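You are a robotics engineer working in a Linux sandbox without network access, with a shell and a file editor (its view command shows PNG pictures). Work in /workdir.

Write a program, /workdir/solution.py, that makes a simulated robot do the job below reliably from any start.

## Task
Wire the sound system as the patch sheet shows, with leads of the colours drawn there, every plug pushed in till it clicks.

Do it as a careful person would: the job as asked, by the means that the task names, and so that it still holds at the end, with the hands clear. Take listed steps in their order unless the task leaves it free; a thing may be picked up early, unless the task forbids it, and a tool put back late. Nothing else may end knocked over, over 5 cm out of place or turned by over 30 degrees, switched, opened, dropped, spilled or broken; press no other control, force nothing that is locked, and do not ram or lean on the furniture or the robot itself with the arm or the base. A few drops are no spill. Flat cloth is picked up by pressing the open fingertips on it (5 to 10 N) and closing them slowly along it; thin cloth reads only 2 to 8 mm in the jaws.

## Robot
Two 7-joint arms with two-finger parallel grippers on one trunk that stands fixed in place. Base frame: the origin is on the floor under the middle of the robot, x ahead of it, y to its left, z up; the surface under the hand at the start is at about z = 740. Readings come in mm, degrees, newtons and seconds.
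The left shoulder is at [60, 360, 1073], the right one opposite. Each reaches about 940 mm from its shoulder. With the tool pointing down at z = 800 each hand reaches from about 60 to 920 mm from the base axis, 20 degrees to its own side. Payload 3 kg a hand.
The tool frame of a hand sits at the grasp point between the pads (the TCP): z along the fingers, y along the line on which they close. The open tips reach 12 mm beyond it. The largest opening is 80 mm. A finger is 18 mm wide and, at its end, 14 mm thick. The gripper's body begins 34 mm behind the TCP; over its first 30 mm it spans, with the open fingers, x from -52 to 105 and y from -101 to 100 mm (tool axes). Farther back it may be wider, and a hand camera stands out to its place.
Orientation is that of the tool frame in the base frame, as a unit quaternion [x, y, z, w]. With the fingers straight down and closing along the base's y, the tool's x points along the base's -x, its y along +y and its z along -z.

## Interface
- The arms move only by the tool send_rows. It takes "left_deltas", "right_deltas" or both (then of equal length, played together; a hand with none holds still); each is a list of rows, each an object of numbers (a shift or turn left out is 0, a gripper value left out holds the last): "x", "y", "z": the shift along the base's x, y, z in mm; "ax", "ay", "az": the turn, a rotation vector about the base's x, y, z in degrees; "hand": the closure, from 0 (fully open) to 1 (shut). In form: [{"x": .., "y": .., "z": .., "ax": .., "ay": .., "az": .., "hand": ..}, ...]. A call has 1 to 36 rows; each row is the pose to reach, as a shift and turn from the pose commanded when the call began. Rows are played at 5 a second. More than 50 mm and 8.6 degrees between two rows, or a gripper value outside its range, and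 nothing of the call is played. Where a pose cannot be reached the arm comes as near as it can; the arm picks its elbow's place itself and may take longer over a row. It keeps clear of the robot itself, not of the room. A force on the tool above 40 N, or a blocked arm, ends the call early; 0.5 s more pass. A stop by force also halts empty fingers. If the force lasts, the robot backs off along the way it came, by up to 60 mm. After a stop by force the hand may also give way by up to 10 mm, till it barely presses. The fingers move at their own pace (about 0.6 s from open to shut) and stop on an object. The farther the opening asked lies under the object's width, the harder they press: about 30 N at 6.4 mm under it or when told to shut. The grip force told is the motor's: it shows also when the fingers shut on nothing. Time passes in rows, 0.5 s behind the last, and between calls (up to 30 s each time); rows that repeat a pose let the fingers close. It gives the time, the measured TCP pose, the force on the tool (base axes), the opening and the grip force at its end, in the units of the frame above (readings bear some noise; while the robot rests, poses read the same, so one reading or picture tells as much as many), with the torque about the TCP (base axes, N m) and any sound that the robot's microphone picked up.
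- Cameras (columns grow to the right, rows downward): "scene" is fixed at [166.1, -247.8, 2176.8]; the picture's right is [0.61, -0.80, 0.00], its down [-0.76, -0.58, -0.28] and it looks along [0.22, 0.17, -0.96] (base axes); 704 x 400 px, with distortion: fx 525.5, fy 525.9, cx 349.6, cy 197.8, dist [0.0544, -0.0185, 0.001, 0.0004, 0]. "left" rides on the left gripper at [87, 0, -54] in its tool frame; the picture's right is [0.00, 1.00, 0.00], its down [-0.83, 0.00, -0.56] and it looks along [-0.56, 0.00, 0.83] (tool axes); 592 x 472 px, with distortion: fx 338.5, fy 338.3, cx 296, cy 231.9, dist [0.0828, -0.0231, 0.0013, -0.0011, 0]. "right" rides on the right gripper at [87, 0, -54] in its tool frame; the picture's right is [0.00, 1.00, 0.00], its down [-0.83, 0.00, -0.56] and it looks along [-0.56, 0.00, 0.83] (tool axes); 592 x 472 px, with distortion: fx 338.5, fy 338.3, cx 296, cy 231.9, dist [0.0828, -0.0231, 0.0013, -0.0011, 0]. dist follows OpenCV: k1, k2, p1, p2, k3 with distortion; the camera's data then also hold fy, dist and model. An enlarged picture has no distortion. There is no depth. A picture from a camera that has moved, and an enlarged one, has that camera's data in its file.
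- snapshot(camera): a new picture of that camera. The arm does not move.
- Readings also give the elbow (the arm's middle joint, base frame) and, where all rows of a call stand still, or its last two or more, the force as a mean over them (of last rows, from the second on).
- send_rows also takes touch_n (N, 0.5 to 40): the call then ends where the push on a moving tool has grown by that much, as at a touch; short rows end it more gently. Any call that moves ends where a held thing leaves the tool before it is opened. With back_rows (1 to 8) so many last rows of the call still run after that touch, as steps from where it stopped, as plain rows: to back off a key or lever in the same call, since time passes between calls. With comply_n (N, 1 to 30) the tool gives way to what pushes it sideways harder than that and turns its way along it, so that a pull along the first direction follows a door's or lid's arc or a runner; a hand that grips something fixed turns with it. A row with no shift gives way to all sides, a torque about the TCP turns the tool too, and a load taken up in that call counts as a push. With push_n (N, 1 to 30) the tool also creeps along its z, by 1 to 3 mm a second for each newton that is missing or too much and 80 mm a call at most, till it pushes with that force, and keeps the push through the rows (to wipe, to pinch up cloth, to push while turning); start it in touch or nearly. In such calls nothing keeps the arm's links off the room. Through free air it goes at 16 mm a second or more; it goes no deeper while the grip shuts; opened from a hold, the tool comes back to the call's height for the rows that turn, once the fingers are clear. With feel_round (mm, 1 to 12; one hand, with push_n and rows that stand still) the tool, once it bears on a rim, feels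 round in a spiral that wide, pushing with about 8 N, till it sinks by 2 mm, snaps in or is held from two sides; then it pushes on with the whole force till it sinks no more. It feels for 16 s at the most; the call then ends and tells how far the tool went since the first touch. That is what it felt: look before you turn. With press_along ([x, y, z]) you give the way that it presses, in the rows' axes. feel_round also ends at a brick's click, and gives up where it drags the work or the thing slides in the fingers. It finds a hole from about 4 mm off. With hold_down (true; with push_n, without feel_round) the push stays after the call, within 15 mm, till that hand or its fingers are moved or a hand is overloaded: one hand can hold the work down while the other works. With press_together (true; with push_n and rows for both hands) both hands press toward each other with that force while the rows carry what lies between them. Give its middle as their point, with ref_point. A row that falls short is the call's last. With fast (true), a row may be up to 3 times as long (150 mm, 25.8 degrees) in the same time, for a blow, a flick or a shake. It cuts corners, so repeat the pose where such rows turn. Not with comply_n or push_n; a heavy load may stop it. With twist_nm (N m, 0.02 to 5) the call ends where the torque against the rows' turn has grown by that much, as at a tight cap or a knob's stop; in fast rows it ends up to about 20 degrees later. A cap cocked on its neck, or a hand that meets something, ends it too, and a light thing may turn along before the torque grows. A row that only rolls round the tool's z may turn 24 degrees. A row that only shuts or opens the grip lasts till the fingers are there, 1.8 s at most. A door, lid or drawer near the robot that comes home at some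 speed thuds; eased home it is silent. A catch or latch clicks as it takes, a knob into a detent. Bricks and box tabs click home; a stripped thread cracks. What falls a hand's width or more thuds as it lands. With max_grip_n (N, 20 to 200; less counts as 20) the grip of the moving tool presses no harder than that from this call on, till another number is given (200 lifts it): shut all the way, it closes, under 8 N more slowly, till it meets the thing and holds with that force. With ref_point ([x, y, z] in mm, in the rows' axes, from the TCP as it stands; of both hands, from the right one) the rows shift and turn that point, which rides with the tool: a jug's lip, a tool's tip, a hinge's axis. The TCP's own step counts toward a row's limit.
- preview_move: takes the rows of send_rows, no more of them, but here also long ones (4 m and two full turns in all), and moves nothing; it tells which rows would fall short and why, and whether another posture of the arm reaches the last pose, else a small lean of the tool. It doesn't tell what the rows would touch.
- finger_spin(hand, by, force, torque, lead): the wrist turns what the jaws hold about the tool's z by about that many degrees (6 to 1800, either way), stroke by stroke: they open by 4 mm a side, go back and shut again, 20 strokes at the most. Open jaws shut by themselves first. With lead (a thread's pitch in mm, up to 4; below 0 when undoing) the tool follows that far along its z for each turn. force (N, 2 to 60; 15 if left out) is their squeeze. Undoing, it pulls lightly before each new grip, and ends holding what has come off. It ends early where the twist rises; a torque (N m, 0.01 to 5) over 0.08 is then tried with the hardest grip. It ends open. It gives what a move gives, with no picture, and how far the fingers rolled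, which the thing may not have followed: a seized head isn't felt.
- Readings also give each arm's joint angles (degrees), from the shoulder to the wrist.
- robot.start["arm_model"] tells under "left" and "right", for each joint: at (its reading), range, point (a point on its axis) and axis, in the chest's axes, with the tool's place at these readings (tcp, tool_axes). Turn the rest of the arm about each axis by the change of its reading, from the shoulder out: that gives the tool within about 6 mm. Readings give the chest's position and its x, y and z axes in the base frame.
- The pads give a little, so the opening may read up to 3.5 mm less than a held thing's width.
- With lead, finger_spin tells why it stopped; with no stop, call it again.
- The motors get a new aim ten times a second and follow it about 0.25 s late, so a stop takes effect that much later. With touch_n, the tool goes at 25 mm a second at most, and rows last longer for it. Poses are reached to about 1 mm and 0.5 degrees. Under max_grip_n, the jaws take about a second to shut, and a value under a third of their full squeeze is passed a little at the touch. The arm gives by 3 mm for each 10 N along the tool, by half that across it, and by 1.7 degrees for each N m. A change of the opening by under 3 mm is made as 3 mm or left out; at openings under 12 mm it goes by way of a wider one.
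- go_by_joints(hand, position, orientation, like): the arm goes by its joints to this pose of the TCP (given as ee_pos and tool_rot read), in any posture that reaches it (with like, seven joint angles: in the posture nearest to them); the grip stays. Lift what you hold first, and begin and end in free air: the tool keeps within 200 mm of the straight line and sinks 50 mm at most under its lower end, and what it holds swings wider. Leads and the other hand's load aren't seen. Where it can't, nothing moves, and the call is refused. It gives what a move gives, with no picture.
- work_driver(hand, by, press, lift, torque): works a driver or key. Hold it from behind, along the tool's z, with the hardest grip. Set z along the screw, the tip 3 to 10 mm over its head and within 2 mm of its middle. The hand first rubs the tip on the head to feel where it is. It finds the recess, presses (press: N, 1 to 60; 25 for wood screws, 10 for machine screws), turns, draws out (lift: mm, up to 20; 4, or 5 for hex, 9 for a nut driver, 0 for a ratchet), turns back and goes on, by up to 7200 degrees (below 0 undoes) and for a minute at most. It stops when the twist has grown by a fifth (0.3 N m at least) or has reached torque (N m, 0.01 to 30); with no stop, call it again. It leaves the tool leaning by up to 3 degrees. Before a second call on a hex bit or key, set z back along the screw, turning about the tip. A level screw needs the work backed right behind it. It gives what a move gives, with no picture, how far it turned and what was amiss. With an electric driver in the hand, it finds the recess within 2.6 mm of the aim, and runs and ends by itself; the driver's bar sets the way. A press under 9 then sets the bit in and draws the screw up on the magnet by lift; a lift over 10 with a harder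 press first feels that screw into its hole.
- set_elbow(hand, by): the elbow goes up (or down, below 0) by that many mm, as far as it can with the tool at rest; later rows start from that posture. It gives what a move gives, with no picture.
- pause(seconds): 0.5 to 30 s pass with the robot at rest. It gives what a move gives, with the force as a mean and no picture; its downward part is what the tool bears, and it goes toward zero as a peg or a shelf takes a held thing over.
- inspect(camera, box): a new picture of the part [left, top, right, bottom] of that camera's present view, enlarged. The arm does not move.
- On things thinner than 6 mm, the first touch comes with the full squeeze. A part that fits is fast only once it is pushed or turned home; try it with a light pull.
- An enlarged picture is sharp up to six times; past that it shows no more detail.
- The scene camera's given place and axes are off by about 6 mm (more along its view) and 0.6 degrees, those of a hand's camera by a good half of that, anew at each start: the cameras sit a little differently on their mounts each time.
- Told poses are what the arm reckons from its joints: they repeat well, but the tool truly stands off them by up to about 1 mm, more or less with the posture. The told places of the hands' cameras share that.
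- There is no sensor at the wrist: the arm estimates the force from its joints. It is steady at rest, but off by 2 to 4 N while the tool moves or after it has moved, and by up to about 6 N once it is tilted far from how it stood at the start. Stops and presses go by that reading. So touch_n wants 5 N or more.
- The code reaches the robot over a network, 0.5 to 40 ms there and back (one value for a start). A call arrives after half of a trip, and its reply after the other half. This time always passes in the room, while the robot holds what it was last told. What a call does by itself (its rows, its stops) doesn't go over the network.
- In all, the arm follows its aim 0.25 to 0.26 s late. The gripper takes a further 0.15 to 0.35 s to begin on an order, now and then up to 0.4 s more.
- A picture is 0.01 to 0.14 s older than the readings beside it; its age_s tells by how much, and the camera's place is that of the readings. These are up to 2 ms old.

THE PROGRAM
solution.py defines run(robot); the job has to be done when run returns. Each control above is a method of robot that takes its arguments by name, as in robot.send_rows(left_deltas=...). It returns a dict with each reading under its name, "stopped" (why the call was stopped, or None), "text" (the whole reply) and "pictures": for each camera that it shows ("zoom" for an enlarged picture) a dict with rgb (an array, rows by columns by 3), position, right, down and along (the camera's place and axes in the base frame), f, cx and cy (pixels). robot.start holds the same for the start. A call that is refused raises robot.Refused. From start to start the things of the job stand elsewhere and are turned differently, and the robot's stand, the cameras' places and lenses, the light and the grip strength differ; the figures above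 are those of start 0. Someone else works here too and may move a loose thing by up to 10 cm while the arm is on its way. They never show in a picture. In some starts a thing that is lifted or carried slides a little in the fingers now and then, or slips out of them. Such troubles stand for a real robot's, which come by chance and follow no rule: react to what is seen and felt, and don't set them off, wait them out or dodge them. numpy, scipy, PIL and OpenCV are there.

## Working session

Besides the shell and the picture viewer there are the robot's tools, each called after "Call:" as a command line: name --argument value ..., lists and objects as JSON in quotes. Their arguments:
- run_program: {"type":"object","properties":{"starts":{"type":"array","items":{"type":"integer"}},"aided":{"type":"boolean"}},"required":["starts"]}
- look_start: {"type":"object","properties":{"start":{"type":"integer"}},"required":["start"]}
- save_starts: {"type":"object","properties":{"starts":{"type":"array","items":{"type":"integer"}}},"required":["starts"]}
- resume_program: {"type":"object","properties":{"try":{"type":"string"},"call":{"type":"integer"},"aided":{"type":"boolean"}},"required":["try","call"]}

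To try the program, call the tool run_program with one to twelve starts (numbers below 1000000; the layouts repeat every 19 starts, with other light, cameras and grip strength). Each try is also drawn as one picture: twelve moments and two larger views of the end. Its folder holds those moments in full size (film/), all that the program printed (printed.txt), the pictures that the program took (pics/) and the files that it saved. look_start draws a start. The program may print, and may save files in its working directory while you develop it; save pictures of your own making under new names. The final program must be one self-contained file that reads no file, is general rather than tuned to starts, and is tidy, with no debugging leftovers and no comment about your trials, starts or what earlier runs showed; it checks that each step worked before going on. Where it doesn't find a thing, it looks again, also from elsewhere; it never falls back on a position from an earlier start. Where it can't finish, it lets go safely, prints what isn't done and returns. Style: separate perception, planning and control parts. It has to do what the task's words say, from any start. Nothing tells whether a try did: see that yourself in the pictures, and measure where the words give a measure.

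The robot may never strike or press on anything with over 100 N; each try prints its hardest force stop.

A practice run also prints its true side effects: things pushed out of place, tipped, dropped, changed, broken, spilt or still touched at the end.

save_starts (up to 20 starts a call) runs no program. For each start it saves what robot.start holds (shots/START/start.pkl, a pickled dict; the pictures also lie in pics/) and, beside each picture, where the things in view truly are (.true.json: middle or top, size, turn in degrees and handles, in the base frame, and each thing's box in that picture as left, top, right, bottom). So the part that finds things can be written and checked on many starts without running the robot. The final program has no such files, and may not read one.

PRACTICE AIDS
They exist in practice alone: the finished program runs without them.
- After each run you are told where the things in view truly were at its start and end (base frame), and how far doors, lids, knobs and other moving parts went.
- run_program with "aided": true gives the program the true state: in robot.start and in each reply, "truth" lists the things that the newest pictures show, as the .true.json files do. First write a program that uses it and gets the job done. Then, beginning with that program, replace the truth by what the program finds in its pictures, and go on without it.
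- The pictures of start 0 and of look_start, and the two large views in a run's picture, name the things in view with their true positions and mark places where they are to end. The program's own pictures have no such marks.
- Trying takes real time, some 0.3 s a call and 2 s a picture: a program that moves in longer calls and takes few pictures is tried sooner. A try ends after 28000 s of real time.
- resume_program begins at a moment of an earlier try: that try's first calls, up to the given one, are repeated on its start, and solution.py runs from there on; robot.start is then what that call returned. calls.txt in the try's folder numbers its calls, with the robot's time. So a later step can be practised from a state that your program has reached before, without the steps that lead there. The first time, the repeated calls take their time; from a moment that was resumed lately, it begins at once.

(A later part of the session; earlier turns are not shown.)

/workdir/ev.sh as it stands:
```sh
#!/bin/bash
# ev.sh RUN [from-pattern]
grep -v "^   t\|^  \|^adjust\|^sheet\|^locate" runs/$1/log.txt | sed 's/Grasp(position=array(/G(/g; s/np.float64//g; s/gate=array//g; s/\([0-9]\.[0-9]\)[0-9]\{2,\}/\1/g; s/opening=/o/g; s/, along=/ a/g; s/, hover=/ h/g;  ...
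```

```bash
cd /workdir && ./ev.sh 011_start4 | awk '/STEP 1/{f=1} f'
```

```text
STEP 1 (1, 3) left [521.   2. 746.] -33 0.12
CLOSE 14 [([529.0, -2.0, 748.0], -124.0, 90)]
GRASP 0.0 True [0.2 0.4 0. ] 0 1.76 G([517.02,   5.3 , 754.5 ] y-33.1 t12, o28 a-5 h0.0, ([0., 0., 0.]))
HELD 15 [-3.7  0.2  0.2] {'size': [16.0, 16.0, 74.0], 'yaw': -91.0, 'tilt': 90, 'foot_top_z': [778.0, 795.0]}
PUSH (1, 3) True True [ 4.7 -0.8 -0.2] [-0.    1.8   0.22]
SCAN 16 1 [(1, 3)] [(593, 97, 0, 1.0), (467, 135, -14, 1.8), (450, 88, -14, 1.79), (487, -59, -34, 1.79)] -> [([3, 0], 3.1, 436), ([2, 1], 3.0, 416)] 20.0
STEP 1 (2, 1) left [487. -59. 746.] -34 0.53
CLOSE 17 [([495.0, -62.0, 748.0], -125.0, 90)]
GRASP 0.0 True [0.4 1.1 0. ] -1 1.73 G([485.96, -56.55, 754.5 ] y-35.1 t12, o28 a-2 h0.0, ([0., 0., 0.]))
HELD 18 [-3.2 -1.   0. ] {'size': [16.0, 16.0, 74.0], 'yaw': -96.0, 'tilt': 90, 'foot_top_z': [805.0, 824.0]}
PUSH (2, 1) False False [-48.5  14.2  29.4] [-0.    1.8   0.22]
SCAN 19 1 [(1, 3)] [(592, 97, 0, 1.0), (466, 134, -13, 1.8), (450, 87, -13, 1.8), (470, -63, -46, 1.8)] -> [([0, 3], 2.9, 436), ([2, 1], 2.9, 416)] 20.0
STEP 1 (2, 1) left [470. -63. 746.] -46 0.54
CLOSE 20 [([476.0, -67.0, 748.0], -136.0, 90)]
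GRASP 0.0 True [0.2 1.6 0. ] -1 1.79 G([468.48, -59.94, 754.5 ] y-46.8 t12, o28 a-2 h0.0, ([0., 0., 0.]))
HELD 21 [-2.8 -0.8 -0.7] {'size': [16.0, 16.0, 74.0], 'yaw': -98.0, 'tilt': 90, 'foot_top_z': [806.0, 825.0]}
PUSH (2, 1) False False [-47.7  15.2  31. ] [-0.    1.8   0.22]
SEATS {(1, 3): -2.5}
SCAN 23 1 [(1, 3)] [(592, 97, 0, 1.0), (450, 87, -14, 1.8), (466, 134, -13, 1.8), (467, -63, -48, 1.79)] -> [([3, 0], 3.0, 436), ([1, 2], 3.0, 416)] 20.0
STEP 1 (2, 1) left [467. -63. 746.] -48 0.54
CLOSE 24 [([473.0, -69.0, 748.0], -137.0, 90)]
GRASP 0.0 True [-0.2  0.8  0. ] 1 1.74 G([465.87, -61.12, 754.5 ] y-47.1 t12, o28 a-2 h0.0, ([0., 0., 0.]))
HELD 25 [-3.9 -1.7 -0.5] {'size': [16.0, 16.0, 74.0], 'yaw': -98.0, 'tilt': 90, 'foot_top_z': [806.0, 825.0]}
PUSH (2, 1) False False [-51.   13.7  30.8] [-0.    1.8   0.22]
SCAN 26 1 [(1, 3)] [(592, 97, 0, 1.0), (450, 87, -13, 1.8), (466, 134, -13, 1.8), (467, -64, -49, 1.8)] -> [([0, 3], 2.9, 436), ([1, 2], 3.0, 416)] 20.0
STEP 1 (2, 1) left [467. -64. 746.] -49 0.54
CLOSE 27 [([473.0, -69.0, 748.0], -138.0, 90)]
GRASP 0.0 True [0.2 1.  0. ] 1 1.76 G([465.93, -61.39, 754.5 ] y-48.0 t12, o28 a-2 h0.0, ([0., 0., 0.]))
HELD 28 [-3.9 -1.   0.5] {'size': [16.0, 16.0, 74.0], 'yaw': -97.0, 'tilt': 90, 'foot_top_z': [805.0, 825.0]}
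PUSH (2, 1) False False [-46.6  14.1  30.2] [-0.    1.8   0.22]
SCAN 29 1 [(1, 3)] [(592, 97, 0, 1.0), (450, 87, -14, 1.8), (466, 134, -14, 1.8), (467, -64, -49, 1.79)] -> [([3, 0], 3.2, 436), ([1, 2], 3.0, 416)] 20.0
STEP 1 (2, 1) left [467. -64. 746.] -49 0.54
CLOSE 30 [([473.0, -69.0, 748.0], -139.0, 90)]
GRASP 0.0 True [-0.2  1.   0. ] 0 1.79 G([465.15, -61.69, 754.5 ] y-48.8 t12, o28 a-2 h0.0, ([0., 0., 0.]))
HELD 31 [-3.9 -1.2 -0.4] {'size': [16.0, 16.0, 74.0], 'yaw': -100.0, 'tilt': 90, 'foot_top_z': [807.0, 824.0]}
PUSH (2, 1) False False [-49.   13.4  30.6] [-0.    1.8   0.22]
SEATS {(1, 3): -2.5}
SCAN 33 1 [(1, 3)] [(592, 97, 0, 1.0), (450, 88, -15, 1.8), (466, 134, -15, 1.8), (466, -64, -50, 1.8)] -> [([3, 0], 3.1, 436), ([2, 1], 3.0, 416)] 20.0
STEP 1 (2, 1) left [466. -64. 746.] -50 0.54
CLOSE 34 [([472.0, -70.0, 748.0], -140.0, 90)]
GRASP 0.0 True [0.6 1.  0. ] 1 1.79 G([465.14, -61.56, 754.5 ] y-49.1 t12, o28 a-2 h0.0, ([0., 0., 0.]))
HELD 35 [-3.9 -1.7  0.5] {'size': [16.0, 16.0, 74.0], 'yaw': -98.0, 'tilt': 91, 'foot_top_z': [806.0, 825.0]}
PUSH (2, 1) False False [-51.7  12.8  29.8] [-0.    1.8   0.22]
SCAN 36 1 [(1, 3)] [(592, 97, 0, 1.0), (450, 91, -19, 1.8), (467, 135, -16, 1.8), (466, -65, -49, 1.8)] -> [([0, 3], 3.1, 436), ([2, 1], 3.2, 416)] 20.0
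STEP 1 (2, 1) left [466. -65. 746.] -49 0.54
CLOSE 37 [([472.0, -70.0, 748.0], -139.0, 90)]
GRASP 0.0 True [0.5 0.9 0. ] 0 1.78 G([464.95, -62.49, 754.5 ] y-49.1 t12, o28 a-2 h0.0, ([0., 0., 0.]))
HELD 38 [-3.6 -0.8 -0.2] {'size': [16.0, 16.0, 74.0], 'yaw': -97.0, 'tilt': 90, 'foot_top_z': [806.0, 824.0]}
PUSH (2, 1) False False [-47.3  13.1  31. ] [-0.    1.8   0.22]
SCAN 39 2 [] [(441, -136, 15, 1.77), (481, -210, 10, 1.76), (446, -263, -23, 1.7), (415, -322, -25, 1.66)] -> [([0, 1], 13.6, 412), ([2, 3], 30.0, 321)] 6.2
STEP 2 (3, 1) right [ 481. -210.  746.] 10 0.51
CLOSE 40 [([492.0, -206.0, 748.0], -82.0, 90)]
GRASP 0.0 True [0.8 1.1 0. ] -2 1.72 G([ 480.19, -208.64,  754.5 ] y8.0 t12, o28 a-2 h0.0, ([0., 0., 0.]))
HELD 41 [-1.  -0.4  0. ] {'size': [16.0, 16.0, 74.0], 'yaw': -90.0, 'tilt': 89, 'foot_top_z': [777.0, 795.0]}
PUSH (3, 1) True True [1.2 1.4 0.4] [-0.   0.7  0.2]
SCAN 42 2 [(3, 1)] [(593, -297, 0, 1.0), (480, -117, 40, 1.77), (427, -348, -23, 1.7), (463, -346, -43, 1.67)] -> [([0, 1], 2.8, 436), ([3, 2], 3.0, 420)] 20.0
STEP 2 (1, 4) right [ 480. -117.  746.] 40 0.49
CLOSE 43 [([489.0, -110.0, 748.0], -49.0, 90)]
GRASP 0.0 True [ 0.2 -1.1  0. ] 1 1.74 G([ 478.93, -119.49,  754.5 ] y40.8 t12, o28 a-2 h18.0, ([ 3.92, -4.54,  0.  ]))
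HELD 44 [0.7 0.  0.1] {'size': [16.0, 16.0, 74.0], 'yaw': -89.0, 'tilt': 90, 'foot_top_z': [777.0, 795.0]}
PUSH (1, 4) True True [-0.5  0.8  0.1] [0.   1.11 0.25]
SCAN 45 2 [] [(417, -308, -74, 1.79), (476, -257, -86, 1.76)] -> [([1, 0], 2.7, 420)] 20.0
STEP 2 (3, 2) right [ 417. -308.  746.] -74 0.87
CLOSE 46 []
GRASP 0.0 True [-0.2  1.1  0. ] 1 1.61 G([ 416.33, -305.05,  754.5 ] y-73.1 t12, o28 a-2 h0.0, ([0., 0., 0.]))
HELD 47 [33.8 44.5  0.7] {'size': [16.0, 16.0, 74.0], 'yaw': -90.0, 'tilt': 90, 'foot_top_z': [778.0, 795.0]}
PUSH (3, 2) True True [ 2.4 -0.5  0.5] [0.   0.88 0.48]
SCAN 48 2 [(3, 2)] [(593, -339, 0, 1.0), (493, -254, -79, 1.68)] -> [([1, 0], 2.9, 432)] 20.0
STEP 2 (1, 5) left [ 493. -254.  746.] -79 0.79
CLOSE 49 []
GRASP inf True [ 1.3 -1.5  0. ] -1 1.52 None
FETCH (G([ 480.1 , -196.51,  753.6 ] y-69.1 t4.0, o14.0 a0.0 h0.0, ([0., 0., 0.])), G([ 390.1 , -196.62,  753.6 ] y-24.1 t4.0, o14.0 a0.0 h0.0, ([0., 0., 0.])))
SCAN 50 2 [(3, 2)] [(593, -340, 0, 1.0), (508, -291, -91, 1.49)] -> [([0, 1], 7.7, 432)] 20.0
STEP 2 (1, 5) left [ 508. -291.  746.] -91 0.92
CLOSE 51 []
GRASP inf False [0. 0. 0.] 0 1.49 None
FETCH (G([ 436.93, -192.16,  753.6 ] y5.0 t4.0, o14.0 a0.0 h0.0, ([0., 0., 0.])), G([ 346.9 , -172.27,  753.6 ] y-69.9 t4.0, o14.0 a0.0 h0.0, ([0., 0., 0.])))
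SEATS {(1, 4): -2.0, (3, 1): -0.75, (3, 2): -0.75}
SCAN 54 2 [(3, 2)] [(593, -338, 0, 1.0), (426, -368, -89, 1.78)] -> [([0, 1], 6.1, 432)] 20.0
STEP 2 (1, 5) right [ 426. -368.  746.] -89 0.91
CLOSE 55 []
GRASP 0.0 True [-0.1  1.   0. ] 0 1.63 G([ 426.26, -365.2 ,  754.5 ] y-88.8 t12, o28 a-2 h0.0, ([0., 0., 0.]))
HELD 56 [35.3 46.3  0. ] {'size': [16.0, 16.0, 74.0], 'yaw': -89.0, 'tilt': 90, 'foot_top_z': [778.0, 795.0]}
PUSH (1, 5) True True [1.7 0.3 0.2] [0.   1.04 0.59]
SEATS {(0, 2): -1.25, (0, 1): -1.0, (1, 1): -2.0, (1, 0): -1.25, (1, 3): -2.0, (1, 4): -2.0, (1, 5): -1.5, (3, 1): -0.5, (3, 2): -0.75}
Not done: socket 3 of unit 2 has no plug; socket 1 of unit 3 has no plug; socket 2 of unit 3 has no plug
SUMMARY {'STEP': 18, 'SCAN': 18, 'FETCH': 2, 'MISSED': 0, 'PUSH': 16, 'snap': 9, 'RESEAT': 0} real 1588
```

```bash
cd /workdir && awk '/^CLOSE 17/{f=1} f' runs/011_start4/log.txt | cut -c1-420 | sed -n 1,22p; python3 rp.py 011_start14 32 35 36 42 43 011_start4 45 48 49 51
```

```text
CLOSE 17 [([495.0, -62.0, 748.0], -125.0, 90)]
GRASP 0.0 True [0.4 1.1 0. ] -1 1.73 Grasp(position=array([485.96, -56.55, 754.5 ]), yaw=-35.19999999999999, tilt=12, opening=28, along=-2, hover=0.0, gate=array([0., 0., 0.]))
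   t220.8 l n6 [ 540.1 -120.5  904.4] e[-29.   37.8  35.3] r[ 0.  17.6 -0.4] F[-1.1, 0.5, 0.7] w80.0 j[164, -77, -91, 96, -68, 90, 79]  ['left hand out of reach, approached as far as the arm can: row 3 (row 3: joint 1 at its end (1 is at the shoulder); short by 9.0 mm', "left joints allow a turn about the tool's z of: [280.0, -40.0]"]
locate (2, 1) [0, 1, 2] [ 0.6 -1.7  0. ] 0.1
   t223.1 l n7 [486.  -56.6 872. ] e[ 0.   0.6 -0.5] r[-0.1 -0.2  0.2] F[-2.2, 0.8, 2.1] w28.1 j[152, -78, -97, 120, -93, 72, 58]  ["left joints allow a turn about the tool's z of: [260.0, -60.0]"]
   t224.1 l n2 [486.  -56.6 804.5] e[ 0.1  0.5 -1.2] r[-0.2 -0.1  0.2] F[-3.4, 0.9, 1.2] w28.1 j[154, -82, -104, 118, -100, 67, 59]  ["left joints allow a turn about the tool's z of: [260.0, -60.0]"]
   t227.2 l n13 [486.  -56.6 754.5] e[ 0.2  0.4 -0.4] r[-0.3 -0.2  0.2] F[-1.3, 1.6, 1.1] w28.1 j[156, -84, -109, 115, -104, 64, 60] {'touch_n': 9.0} ["left joints allow a turn about the tool's z of: [270.0, -60.0]"]
   t228.4 l n1 [486.  -56.6 754.5] e[ 0.2  0.4 -0.4] r[-0.3 -0.2  0.2] F[-1.2, 1.7, 1.2] w14.9 j[156, -84, -109, 115, -104, 64, 60]  ["left joints allow a turn about the tool's z of: [270.0, -60.0]"]
   t230.8 l n9 [ 517.9 -120.4  822. ] e[-6.1 12.1 -1.2] r[-0.  -0.1 -6.2] F[-2.2, 0.8, 0.9] w14.9 j[164, -98, -91, 106, -110, 90, 83]  ['left hand out of reach, approached as far as the arm can: row 9 (row 9: joint 1, 2 at its end (1 is at the shoulder); short by 13.', "left joints allow a turn about the tool's z of: [290.0, -30.0]"]
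   t231.5 l n4 [ 534.9 -120.4  792.3] e[-22.7  12.4  28.8] r[-0.2 -0.1 -6.3] F[-2.2, 0.9, 0.9] w14.9 j[164, -98, -91, 106, -110, 90, 83]  ['left hand out of reach, approached as far as the arm can: row 1 (row 1: joint 1, 2 at its end (1 is at the shoulder); short by 12.', "left joints allow a turn about the tool's z of: [290.0, -30.0]"]
HELD 18 [-3.2 -1.   0. ] {'size': [16.0, 16.0, 74.0], 'yaw': -96.0, 'tilt': 90, 'foot_top_z': [805.0, 824.0]}
   t244.1 l n4 [ 512.2 -108.   821.1] e[ 4.8  1.1 -0.4] r[ 0.1 -0.   0.5] F[-1.4, 0.5, 1.0] w14.9 j[164, -98, -91, 105, -110, 90, 83] {'push_n': 25.0, 'feel_round': 4.0} ['left hand out of reach, approached as far as the arm can: row 2, 3, 4 (row 2: joint 1, 2 at its end (1 is at the shoulder); short ', "left joints allow a turn about the tool's z of: [290.0, 0.0]"]
   t244.8 l n5 [ 534.9 -106.9  820.7] e[-17.9  -0.    0. ] r[0. 0. 0.] F[-1.4, 0.5, 1.0] w14.9 j[164, -98, -91, 105, -110, 90, 83]  ['left hand out of reach, approached as far as the arm can: row 1 (row 1: joint 1, 2 at its end (1 is at the shoulder); short by 4.0', "left joints allow a turn about the tool's z of: [290.0, -30.0]"]
   t245.6 l n1 [ 534.9 -120.4  792.3] e[-17.9  13.5  28.4] r[-0.1 -0.1 -5.8] F[-1.4, 0.4, 1.0] w14.9 j[164, -98, -91, 105, -110, 90, 83]  ['left hand out of reach, approached as far as the arm can: row 1 (row 1: joint 1, 2 at its end (1 is at the shoulder); short by 36.', "left joints allow a turn about the tool's z of: [290.0, -30.0]"]
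   t258.1 l n4 [ 517.  -106.9  820.7] e[4.4 0.8 1. ] r[0. 0. 0.] F[-1.6, 1.0, 0.9] w14.9 j[164, -98, -91, 105, -110, 90, 83] {'push_n': 25.0, 'feel_round': 9.0} ['left hand out of reach, approached as far as the arm can: row 2, 3, 4 (row 2: joint 1, 2 at its end (1 is at the shoulder); short ', "left joints allow a turn about the tool's z of: [290.0, 0.0]"]
   t258.8 l n4 [ 534.9 -106.1  821.7] e[-13.5  -0.    0. ] r[0. 0. 0.] F[-1.6, 0.9, 0.8] w14.9 j[164, -98, -91, 105, -110, 90, 83]  ['left hand out of reach, approached as far as the arm can: row 1 (row 1: joint 1, 2 at its end (1 is at the shoulder); short by 4.0', "left joints allow a turn about the tool's z of: [290.0, -30.0]"]
   t259.6 l n1 [ 534.9 -120.4  792.3] e[-13.5  14.3  29.4] r[-0.1 -0.1 -5.8] F[-1.6, 1.0, 0.8] w14.9 j[164, -98, -91, 105, -110, 90, 83]  ['left hand out of reach, approached as far as the arm can: row 1 (row 1: joint 1, 2 at its end (1 is at the shoulder); short by 35.', "left joints allow a turn about the tool's z of: [290.0, -30.0]"]
PUSH (2, 1) False False [-48.5  14.2  29.4] [-0.    1.8   0.22]
   t261.1 l n4 [ 506.4 -106.1  821.7] e[ 1.   0.2 -0.2] r[0. 0. 0.] F[-1.1, 0.9, 0.6] w14.9 j[164, -92, -95, 106, -105, 84, 86]  ["left joints allow a turn about the tool's z of: [290.0, -30.0]"]
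   t261.8 l n1 [ 506.4 -106.1  822. ] e[ 0.1  0.  -0.5] r[0. 0. 0.] F[-1.2, 0.8, 0.7] w14.9 j[164, -92, -95, 106, -105, 85, 86]  ["left joints allow a turn about the tool's z of: [290.0, -30.0]"]
   t263.2 l n4 [465.2 -56.6 822. ] e[-0.1 -0.1  0. ] r[-0.4 -0.   0.2] F[-0.8, 1.3, 1.3] w14.9 j[152, -83, -100, 122, -100, 71, 61]  ["left joints allow a turn about the tool's z of: [270.0, -60.0]"]
   t263.9 l n1 [465.2 -56.6 805.5] e[ 0.3 -0.   0.2] r[-0.3 -0.1  0.3] F[-1.6, 1.5, 0.7] w14.9 j[153, -84, -102, 121, -102, 70, 61]  ["left joints allow a turn about the tool's z of: [270.0, -60.0]"]
```

View /workdir/v/m.png

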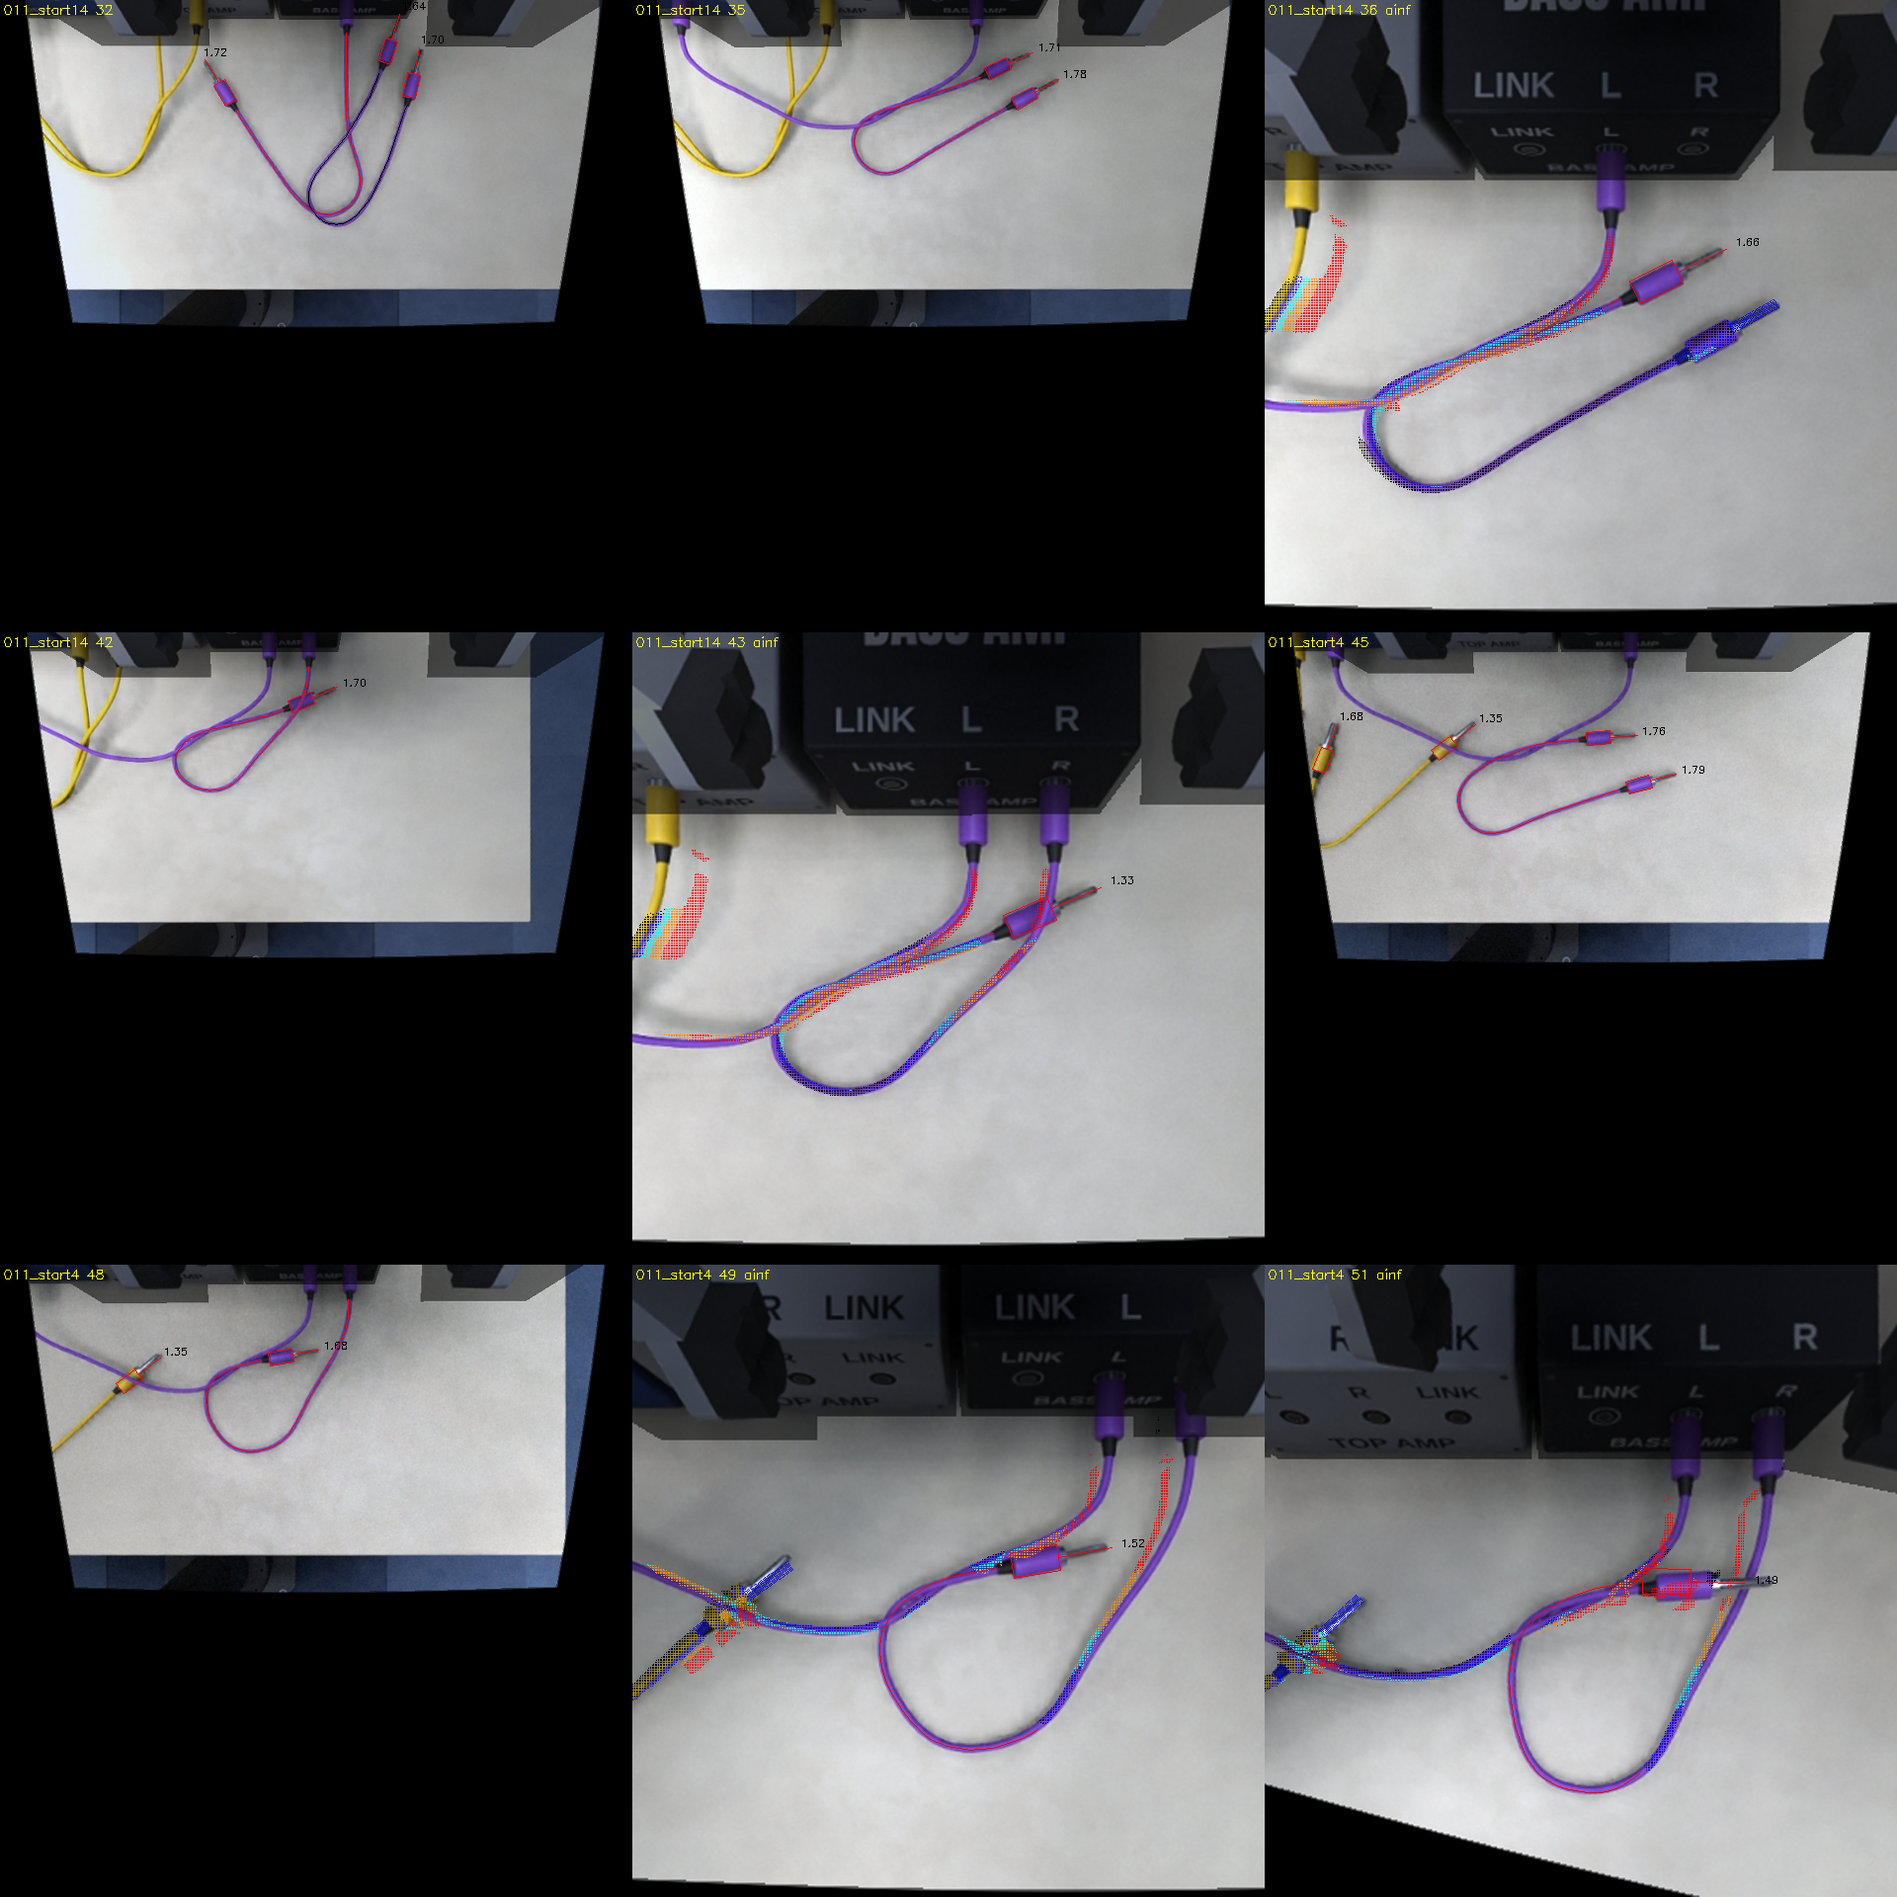

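```bash
cd /workdir && grep "^   t[0-9.]* l" runs/011_start4/log.txt | sed 's/ e\[.* j\[/ j[/; s/\["left joints allow.*//' | cut -c1-130 | awk '{t=substr($1,2)+0} t<222' | awk 'NR%1==0' | sed -n '7,14p;20,28p;34,42p;48,100p'; grep -h "out of reach" runs/011_*/log.txt | wc -l; grep -c "out of reach" runs/011_*/log.txt
```

```text
   t24.7 l n9 [560.9 425.7 895.2] j[4, 8, -11, 140, 7, 28, -28]  
   t31.8 l n7 [ 430.1  265.  1069.1] j[14, -13, -2, 131, 5, 87, 11]  
   t36.6 l n8 [387.8 238.5 957.8] j[12, -25, 9, 162, 6, 42, 61]  
   t39.8 l n13 [387.7 368.5 957.8] j[16, -31, -20, 166, -14, 44, -36]  
   t42.0 l n8 [474.8 303.6 975.9] j[18, 2, -12, 128, 4, 78, 5]  
   t45.5 l n6 [539.6 303.7 904.4] j[18, 3, -11, 146, -1, 23, 8]  
   t47.6 l n6 [481.7 284.4 872. ] j[18, 1, -5, 157, 23, 12, -44]  
   t48.5 l n2 [481.7 284.4 804.5] j[12, 16, 6, 152, 52, 2, -69]  
   t63.4 l n1 [573.6 304.2 793.2] j[31, 27, -19, 137, 36, 9, -20]  
   t64.2 l n1 [570.6 304.2 818.2] j[36, 23, -24, 139, 32, 11, -16]  
   t65.3 l n2 [570.6 304.2 872. ] j[45, 15, -35, 141, 20, 17, -7]  
   t67.2 l n7 [ 430.   328.1 1069.1] j[49, -20, -42, 132, -8, 88, 14]  
   t72.2 l n8 [375.7 148.4 957.8] j[48, -19, -15, 158, -7, 41, 84]  
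   t75.4 l n13 [375.5 278.4 957.8] j[49, -36, -40, 165, -31, 48, -8]  
   t77.6 l n8 [462.6 213.6 975.9] j[59, 4, -43, 127, 11, 78, 11]  
   t81.1 l n6 [539.7 181.6 904.4] j[65, 10, -43, 140, 8, 26, 16]  
   t83.4 l n7 [465.5 193.  872. ] j[56, 3, -30, 156, 25, 11, -40]  
   t99.0 l n4 [533.9 181.8 792.4] j[59, 34, -32, 130, 48, 16, -14] {'push_n': 25.0, 'feel_round': 4.0} 
   t100.1 l n1 [573.1 182.9 792.1] j[59, 34, -32, 130, 48, 16, -14]  
   t100.9 l n1 [570.1 182.9 817.1] j[62, 30, -37, 132, 44, 17, -10]  
   t101.8 l n2 [570.1 182.9 872. ] j[71, 24, -48, 135, 33, 22, -3]  
   t104.0 l n7 [ 430.1  309.5 1069.1] j[71, -28, -58, 131, -15, 90, 25]  
   t107.5 l n8 [401.4 311.4 957.8] j[47, -33, -43, 162, -30, 47, 76]  
   t110.6 l n13 [401.2 441.4 957.8] j[48, -51, -66, 158, -53, 62, -19]  
   t112.8 l n8 [488.4 376.5 975.9] j[102, -19, -101, 125, -16, 82, 12]  
   t116.2 l n6 [539.7 226.  904.4] j[127, -15, -114, 141, -33, 29, 40]  
   t127.2 l n4 [536.7 228.5 792.2] j[139, -36, -132, 136, -80, 26, 72]  
   t133.6 l n4 [536.7 228.5 792.2] j[139, -41, -131, 129, -73, 31, 65] {'push_n': 25.0, 'feel_round': 4.0} 
   t135.0 l n1 [573.7 227.9 792.8] j[139, -41, -131, 129, -73, 31, 65]  
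   t135.7 l n1 [570.7 228.  817.8] j[136, -38, -126, 131, -69, 32, 63]  
   t136.7 l n2 [570.7 228.  872. ] j[128, -32, -117, 134, -59, 34, 56]  
   t138.6 l n7 [ 430.   327.2 1069.1] j[79, -40, -65, 131, -24, 94, 32]  
   t142.2 l n8 [432.9 339.5 957.8] j[59, -35, -59, 156, -39, 51, 77]  
   t145.4 l n13 [432.7 469.5 957.8] j[57, -56, -74, 151, -59, 68, -18]  
   t147.6 l n8 [519.8 404.6 975.9] j[105, -35, -101, 117, -29, 89, 20]  
   t150.4 l n6 [539.6 347.6 904.4] j[96, -29, -98, 143, -52, 36, 38]  
   t152.2 l n5 [525.1 421.9 872. ] j[99, -20, -113, 146, -58, 24, 64]  
   t153.1 l n2 [525.1 421.9 804.5] j[115, -31, -131, 141, -79, 24, 80]  
   t156.3 l n13 [525.1 421.9 754.5] j[120, -39, -138, 136, -92, 25, 89] {'touch_n': 9.0} 
   t157.2 l n1 [525.1 421.9 754.5] j[120, -39, -138, 136, -91, 25, 88]  
   t159.4 l n8 [517.5 348.3 822. ] j[114, -30, -124, 144, -76, 22, 57]  
   t160.7 l n4 [534.5 348.3 792.5] j[120, -37, -130, 139, -83, 24, 62]  
   t167.4 l n4 [534.5 348.3 792.5] j[121, -42, -128, 132, -77, 29, 54] {'push_n': 25.0, 'feel_round': 4.0} 
   t168.6 l n1 [572.2 350.  792.6] j[121, -42, -128, 132, -77, 29, 54]  
   t169.3 l n1 [569.2 350.  817.6] j[118, -39, -124, 134, -72, 30, 51]  
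   t170.3 l n2 [569.2 350.  872. ] j[108, -33, -112, 137, -62, 33, 44]  
   t173.2 l n11 [ 430.5    7.6 1069.1] j[144, -33, -94, 110, -12, 84, 57]  
   t178.2 l n8 [426.7 -44.  957.8] j[164, -19, -115, 126, -23, 49, 109]  
   t181.3 l n13 [426.5  86.  957.8] j[118, -33, -81, 141, -42, 54, 23]  
   t183.5 l n8 [513.6  21.1 975.9] j[160, -43, -116, 98, -18, 84, 50]  
   t186.6 l n6 [539.2  92.4 904.4] j[145, -29, -116, 129, -48, 40, 62]  
   t188.7 l n6 [517.    5.3 872. ] j[155, -42, -118, 124, -65, 39, 47]  
   t189.7 l n2 [517.    5.3 804.5] j[156, -55, -120, 121, -81, 43, 55]  
   t192.8 l n13 [517.    5.3 754.5] j[156, -66, -120, 118, -92, 46, 58] {'touch_n': 9.0} 
   t194.1 l n1 [517.    5.3 754.5] j[156, -66, -120, 118, -92, 46, 58]  
   t196.5 l n9 [514.6  93.1 822. ] j[141, -52, -112, 130, -85, 50, 86]  
   t197.8 l n4 [531.6  93.1 792.4] j[144, -56, -117, 126, -88, 49, 86]  
   t203.6 l n4 [531.6  93.1 792.4] j[146, -59, -118, 120, -85, 51, 80] {'push_n': 25.0, 'feel_round': 4.0} 
   t204.7 l n1 [571.3  92.3 792.2] j[146, -59, -118, 119, -85, 51, 80]  
   t205.5 l n1 [568.3  92.3 817.2] j[144, -57, -114, 121, -82, 52, 79]  
   t206.4 l n2 [568.3  92.3 872. ] j[140, -53, -108, 123, -76, 55, 76]  
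   t208.4 l n7 [ 430.4   39.3 1069.1] j[138, -52, -83, 113, -29, 91, 69]  
   t212.7 l n8 [ 393.2 -104.3  957.8] j[164, -32, -106, 120, -36, 57, 119]  ['left hand out of reach, approached as far as the arm
   t215.7 l n12 [393.1  25.7 957.8] j[134, -47, -84, 136, -55, 64, 38]  
   t217.9 l n8 [480.2 -39.2 975.9] j[162, -53, -107, 97, -27, 85, 62]  
   t220.8 l n6 [ 540.1 -120.5  904.4] j[164, -77, -91, 96, -68, 90, 79]  ['left hand out of reach, approached as far as the arm ca
72
runs/011_start1/log.txt:0
runs/011_start14/log.txt:0
runs/011_start2/log.txt:0
runs/011_start3/log.txt:0
runs/011_start4/log.txt:72
runs/011_start6/log.txt:0
```

```bash
cd /workdir && awk '/^CLOSE 49/{f=1} f' runs/011_start4/log.txt | sed 's/ j\[[^]]*\]//; s/"[a-z]* joints allow[^"]*"//' | cut -c1-260 | sed -n 1,16p; for s in 1 2 3 6; do echo == $s; ./ev.sh 011_start$s 200 | grep -B3 -A1 "FETCH\|MISSED" | grep -v CLOSE; done
```

```text
CLOSE 49 []
GRASP inf True [ 1.3 -1.5  0. ] -1 1.52 None
FETCH (Grasp(position=array([ 480.1 , -196.51,  753.6 ]), yaw=-69.16460577897075, tilt=4.0, opening=14.0, along=0.0, hover=0.0, gate=array([0., 0., 0.])), Grasp(position=array([ 390.1 , -196.62,  753.6 ]), yaw=-24.164605778970753, tilt=4.0, opening=14.0, along
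   t794.7 l n11 [ 480.1 -196.5  872. ] e[-0.8 -0.4  0.1] r[-0.1  0.3 -0.2] F[-0.5, 0.2, 1.4] w14.3  []
   t795.7 l n2 [ 480.1 -196.5  803.6] e[0.3 0.  0.8] r[-0.1  0.3 -0.1] F[-3.1, 0.8, 0.9] w14.3  []
   t798.8 l n13 [ 480.1 -196.5  753.6] e[-0.4  0.2 -0.1] r[-0.1  0.3 -0.1] F[-2.9, 0.9, 1.3] w14.3 {'touch_n': 9.0} []
   t800.0 l n1 [ 480.1 -196.5  753.6] e[-0.4  0.2 -0.1] r[-0.1  0.3 -0.1] F[-2.9, 0.8, 1.3] w4.2  []
   t802.5 l n21 [ 390.1 -196.6  762.6] e[64.4 -3.1  4. ] r[ -0.5  -0.6 -30.7] F[2.4, -4.2, 2.8] w4.2 {'touch_n': 10.0} [, "stopped in row 10 (left hand): the force on the tool changed by as much as was asked; the commanded pose now lies on the row's lin"]
   t803.6 l n3 [ 454.5 -199.7  761.2] e[0.6 0.2 1.5] r[-0.2 -0.  -0. ] F[2.8, -3.4, 2.3] w4.2 {'touch_n': 6.0} []
   t806.0 l n1 [ 454.5 -199.7  761.2] e[ 2.5 -1.3  3.7] r[-0.2 -0.  -0. ] F[-1.1, 0.6, 0.3] w18.5  []
   t807.3 l n3 [ 457. -201.  872.] e[-3.4  3.4 -4.5] r[ 0.2  0.3 -0. ] F[-2.8, 1.0, 0.8] w18.3  []
   t808.3 l n2 [ 453.6 -197.6  932. ] e[ 0.4 -0.2 -0.8] r[-0.   0.   0.2] F[-2.1, 0.5, 0.8] w18.3  []
   t812.8 l n16 [ 459.9  510.1 1072.9] e[ 0.2 -1.2 -0.3] r[0.2 0.3 0.1] F[-3.1, 0.5, 0.8] w79.6  []
   t814.7 r n6 [ 430.9 -294.9 1069.1] e[ 1.  -0.2 -0.6] r[ 0.1 -0.   0. ] F[0.3, -1.4, 1.7] w80.0  []
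SCAN 50 2 [(3, 2)] [(593, -340, 0, 1.0), (508, -291, -91, 1.49)] -> [([0, 1], 7.7, 432)] 20.0
STEP 2 (1, 5) left [ 508. -291.  746.] -91 0.92
== 1
STEP 2 (3, 1) right [ 492. -191.  746.] -51 0.78
GRASP inf True [0.9 0.5 0. ] 0 1.74 None
FETCH (G([ 462.82, -152.12,  753.6 ] y-51.1 t4.0, o14.0 a0.0 h0.0, ([0., 0., 0.])), G([ 432.77, -132.2 ,  753.6 ] y-21.1 t4.0, o14.0 a0.0 h0.0, ([0., 0., 0.])))
SCAN 30 2 [(1, 4)] [(592, 69, 0, 1.0), (517, -258, 3, 1.76), (462, -169, -56, 1.74), (518, -326, 5, 1.62)] -> [([0, 2], 3.4, 436), ([3, 1], 2.7, 420)] 20.0
--
STEP 2 (1, 5) right [ 530. -249.  746.] 11 0.46
GRASP inf True [ 0.3 -1.4  0. ] 1 1.66 None
FETCH (G([ 478.03, -260.92,  753.6 ] y11.9 t4.0, o14.0 a0.0 h11.0, ([-5.87, -1.25,  0.  ])), G([ 388.14, -301.16,  753.6 ] y11.9 t4.0, o14.0 a0.0 h0.0, ([0., 0., 0.])))
SCAN 38 2 [(3, 2)] [(591, -339, 0, 1.0), (433, -233, 61, 1.77)] -> [([0, 1], 3.1, 432)] 20.0
--
PUSH (1, 5) True True [ 2.5  0.2 -0.2] [ 0.   -0.68  0.32]
SEATS {(0, 2): -2.25, (0, 1): -0.75, (1, 1): 2.5, (1, 0): 0.75, (1, 3): 0.25, (1, 2): 0.0, (1, 4): 0.0, (1, 5): 0.0, (2, 1): -1.0, (2, 0): -0.75, (3, 1): -1.0, (3, 2): -1.25}
All leads are wired.
SUMMARY {'STEP': 14, 'SCAN': 14, 'FETCH': 2, 'MISSED': 0, 'PUSH': 12, 'snap': 12, 'RESEAT': 0} real 1037
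== 2
STEP 1 (1, 3) left [625. 218. 746.] 46 0.35
GRASP inf True [-1.6 -0.8  0. ] 0 1.61 None
FETCH (G([593.74, 183.66, 753.6 ] y46.0 t4.0, o14.0 a0.0 h11.0, ([-4.46, 12.65,  0.  ])), G([563.85,  83.63, 753.6 ] y31.0 t4.0, o14.0 a0.0 h0.0, ([0., 0., 0.])))
SCAN 24 1 [(2, 1)] [(692, -84, 0, 1.0), (647, 135, 26, 1.44)] -> [([0, 1], 3.8, 440)] 20.0
--
PUSH (1, 5) True True [ 3.7 -0.1 -0.3] [ 0.   -1.14  0.05]
SEATS {(0, 2): -1.5, (0, 1): -1.0, (1, 1): -0.5, (1, 0): -0.25, (1, 2): -0.5, (1, 3): -0.5, (1, 4): -0.5, (1, 5): -0.75, (2, 0): -0.5, (2, 1): -1.5, (3, 1): -1.0, (3, 2): -0.75}
All leads are wired.
SUMMARY {'STEP': 13, 'SCAN': 13, 'FETCH': 1, 'MISSED': 0, 'PUSH': 12, 'snap': 12, 'RESEAT': 0} real 1014
== 3
STEP 1 (1, 3) left [504. 118. 746.] 10 0.25
GRASP 26.0 True [ 0.5 -0.8  0. ] 3 1.5 G([506.41, 117.5 , 754.5 ] y1.1 t12, o28 a2 h18.0, ([  6.25, -11.87,   0.  ]))
FETCH (G([409.51,  72.23, 753.6 ] y59.4 t4.0, o14.0 a0.0 h0.0, ([0., 0., 0.])), G([379.58,  32.18, 753.6 ] y44.4 t4.0, o14.0 a0.0 h0.0, ([0., 0., 0.])))
SCAN 18 1 [(2, 1)] [(593, -184, 0, 1.0), (434, -93, 21, 1.76), (411, -31, 22, 1.75), (436, 102, 74, 1.74)] -> [([3, 0], 4.0, 440), ([1, 2], 2.7, 416)] 20.0
--
STEP 2 (3, 1) right [ 512. -219.  746.] -44 0.69
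GRASP inf True [-0.2  0.6  0. ] 0 1.72 None
FETCH (G([ 470.61, -179.68,  753.6 ] y-43.1 t4.0, o14.0 a0.0 h0.0, ([0., 0., 0.])), G([ 440.68, -219.73,  753.6 ] y-13.1 t4.0, o14.0 a0.0 h0.0, ([0., 0., 0.])))
SCAN 35 2 [(1, 4)] [(595, 20, 0, 1.0), (486, -241, -58, 1.78), (476, -392, -23, 1.73), (504, -329, -23, 1.72)] -> [([1, 0], 4.8, 440), ([2, 3], 3.0, 420)] 20.0
--
STEP 2 (1, 5) right [ 540. -316.  746.] 0 0.43
GRASP inf True [-1.  -0.8  0. ] 2 1.65 None
FETCH (G([ 482.06, -318.61,  753.6 ] y2.7 t4.0, o14.0 a0.0 h11.0, ([-5.99, -0.29,  0.  ])), G([ 392.06, -318.75,  753.6 ] y-12.2 t4.0, o14.0 a0.0 h0.0, ([0., 0., 0.])))
SCAN 43 2 [(3, 2)] [(589, -388, -3, 1.0), (461, -266, 49, 1.51)] -> [([0, 1], 3.3, 432)] 20.0
--
PUSH (1, 5) True True [1.  1.3 0.8] [-0.06 -1.55  0.62]
SEATS {(0, 2): -1.0, (0, 1): -1.0, (1, 1): -0.25, (1, 0): 0.25, (1, 3): -0.5, (1, 2): -0.5, (1, 4): -0.75, (1, 5): -0.75, (2, 1): 0.5, (2, 0): 0.5, (3, 1): -2.75, (3, 2): -4.5}
All leads are wired.
SUMMARY {'STEP': 15, 'SCAN': 18, 'FETCH': 3, 'MISSED': 0, 'PUSH': 12, 'snap': 12, 'RESEAT': 0} real 1195
== 6
STEP 0 (1, 1) left [409. 151. 746.] -3 0.65
GRASP 0.0 True [ 0.9 -0.   0. ] 0 1.62 G([407.4 , 151.42, 754.5 ] y-3.1 t12, o28 a-2 h18.0, ([ 0.67, 11.98,  0.  ]))
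MISSED 28.1 [ 0.9 -0.1 12.5]
SCAN 9 0 [] [(413, 219, -3, 1.78), (407, 143, -10, 1.3)] -> [([0, 1], 2.8, 416)] 20.0
--
STEP 2 (1, 5) right [ 524. -348.  746.] 17 0.44
GRASP 12.0 True [1.  0.7 0. ] -2 1.47 G([ 517.47, -349.43,  754.5 ] y3.1 t12, o28 a-8 h18.0, ([-1.  , 17.97,  0.  ]))
FETCH (G([ 482.01, -359.88,  753.6 ] y18.1 t4.0, o14.0 a0.0 h11.0, ([-5.7 , -1.87,  0.  ])), G([ 392.03, -399.93,  753.6 ] y18.1 t4.0, o14.0 a0.0 h0.0, ([0., 0., 0.])))
SCAN 39 2 [(3, 2)] [(592, -438, 0, 1.0), (429, -336, 62, 1.76)] -> [([1, 0], 2.7, 428)] 20.0
--
PUSH (1, 5) True True [ 2.3 -0.1  0.1] [-0.   -2.1   0.36]
SEATS {(0, 1): -0.75, (0, 2): -1.5, (1, 0): 0.0, (1, 1): 1.5, (1, 3): -0.25, (1, 2): -0.5, (1, 4): 0.0, (1, 5): 0.25, (2, 1): -0.75, (2, 0): 0.0, (3, 1): -1.5, (3, 2): -1.5}
All leads are wired.
SUMMARY {'STEP': 15, 'SCAN': 14, 'FETCH': 1, 'MISSED': 1, 'PUSH': 12, 'snap': 12, 'RESEAT': 0} real 1111
```

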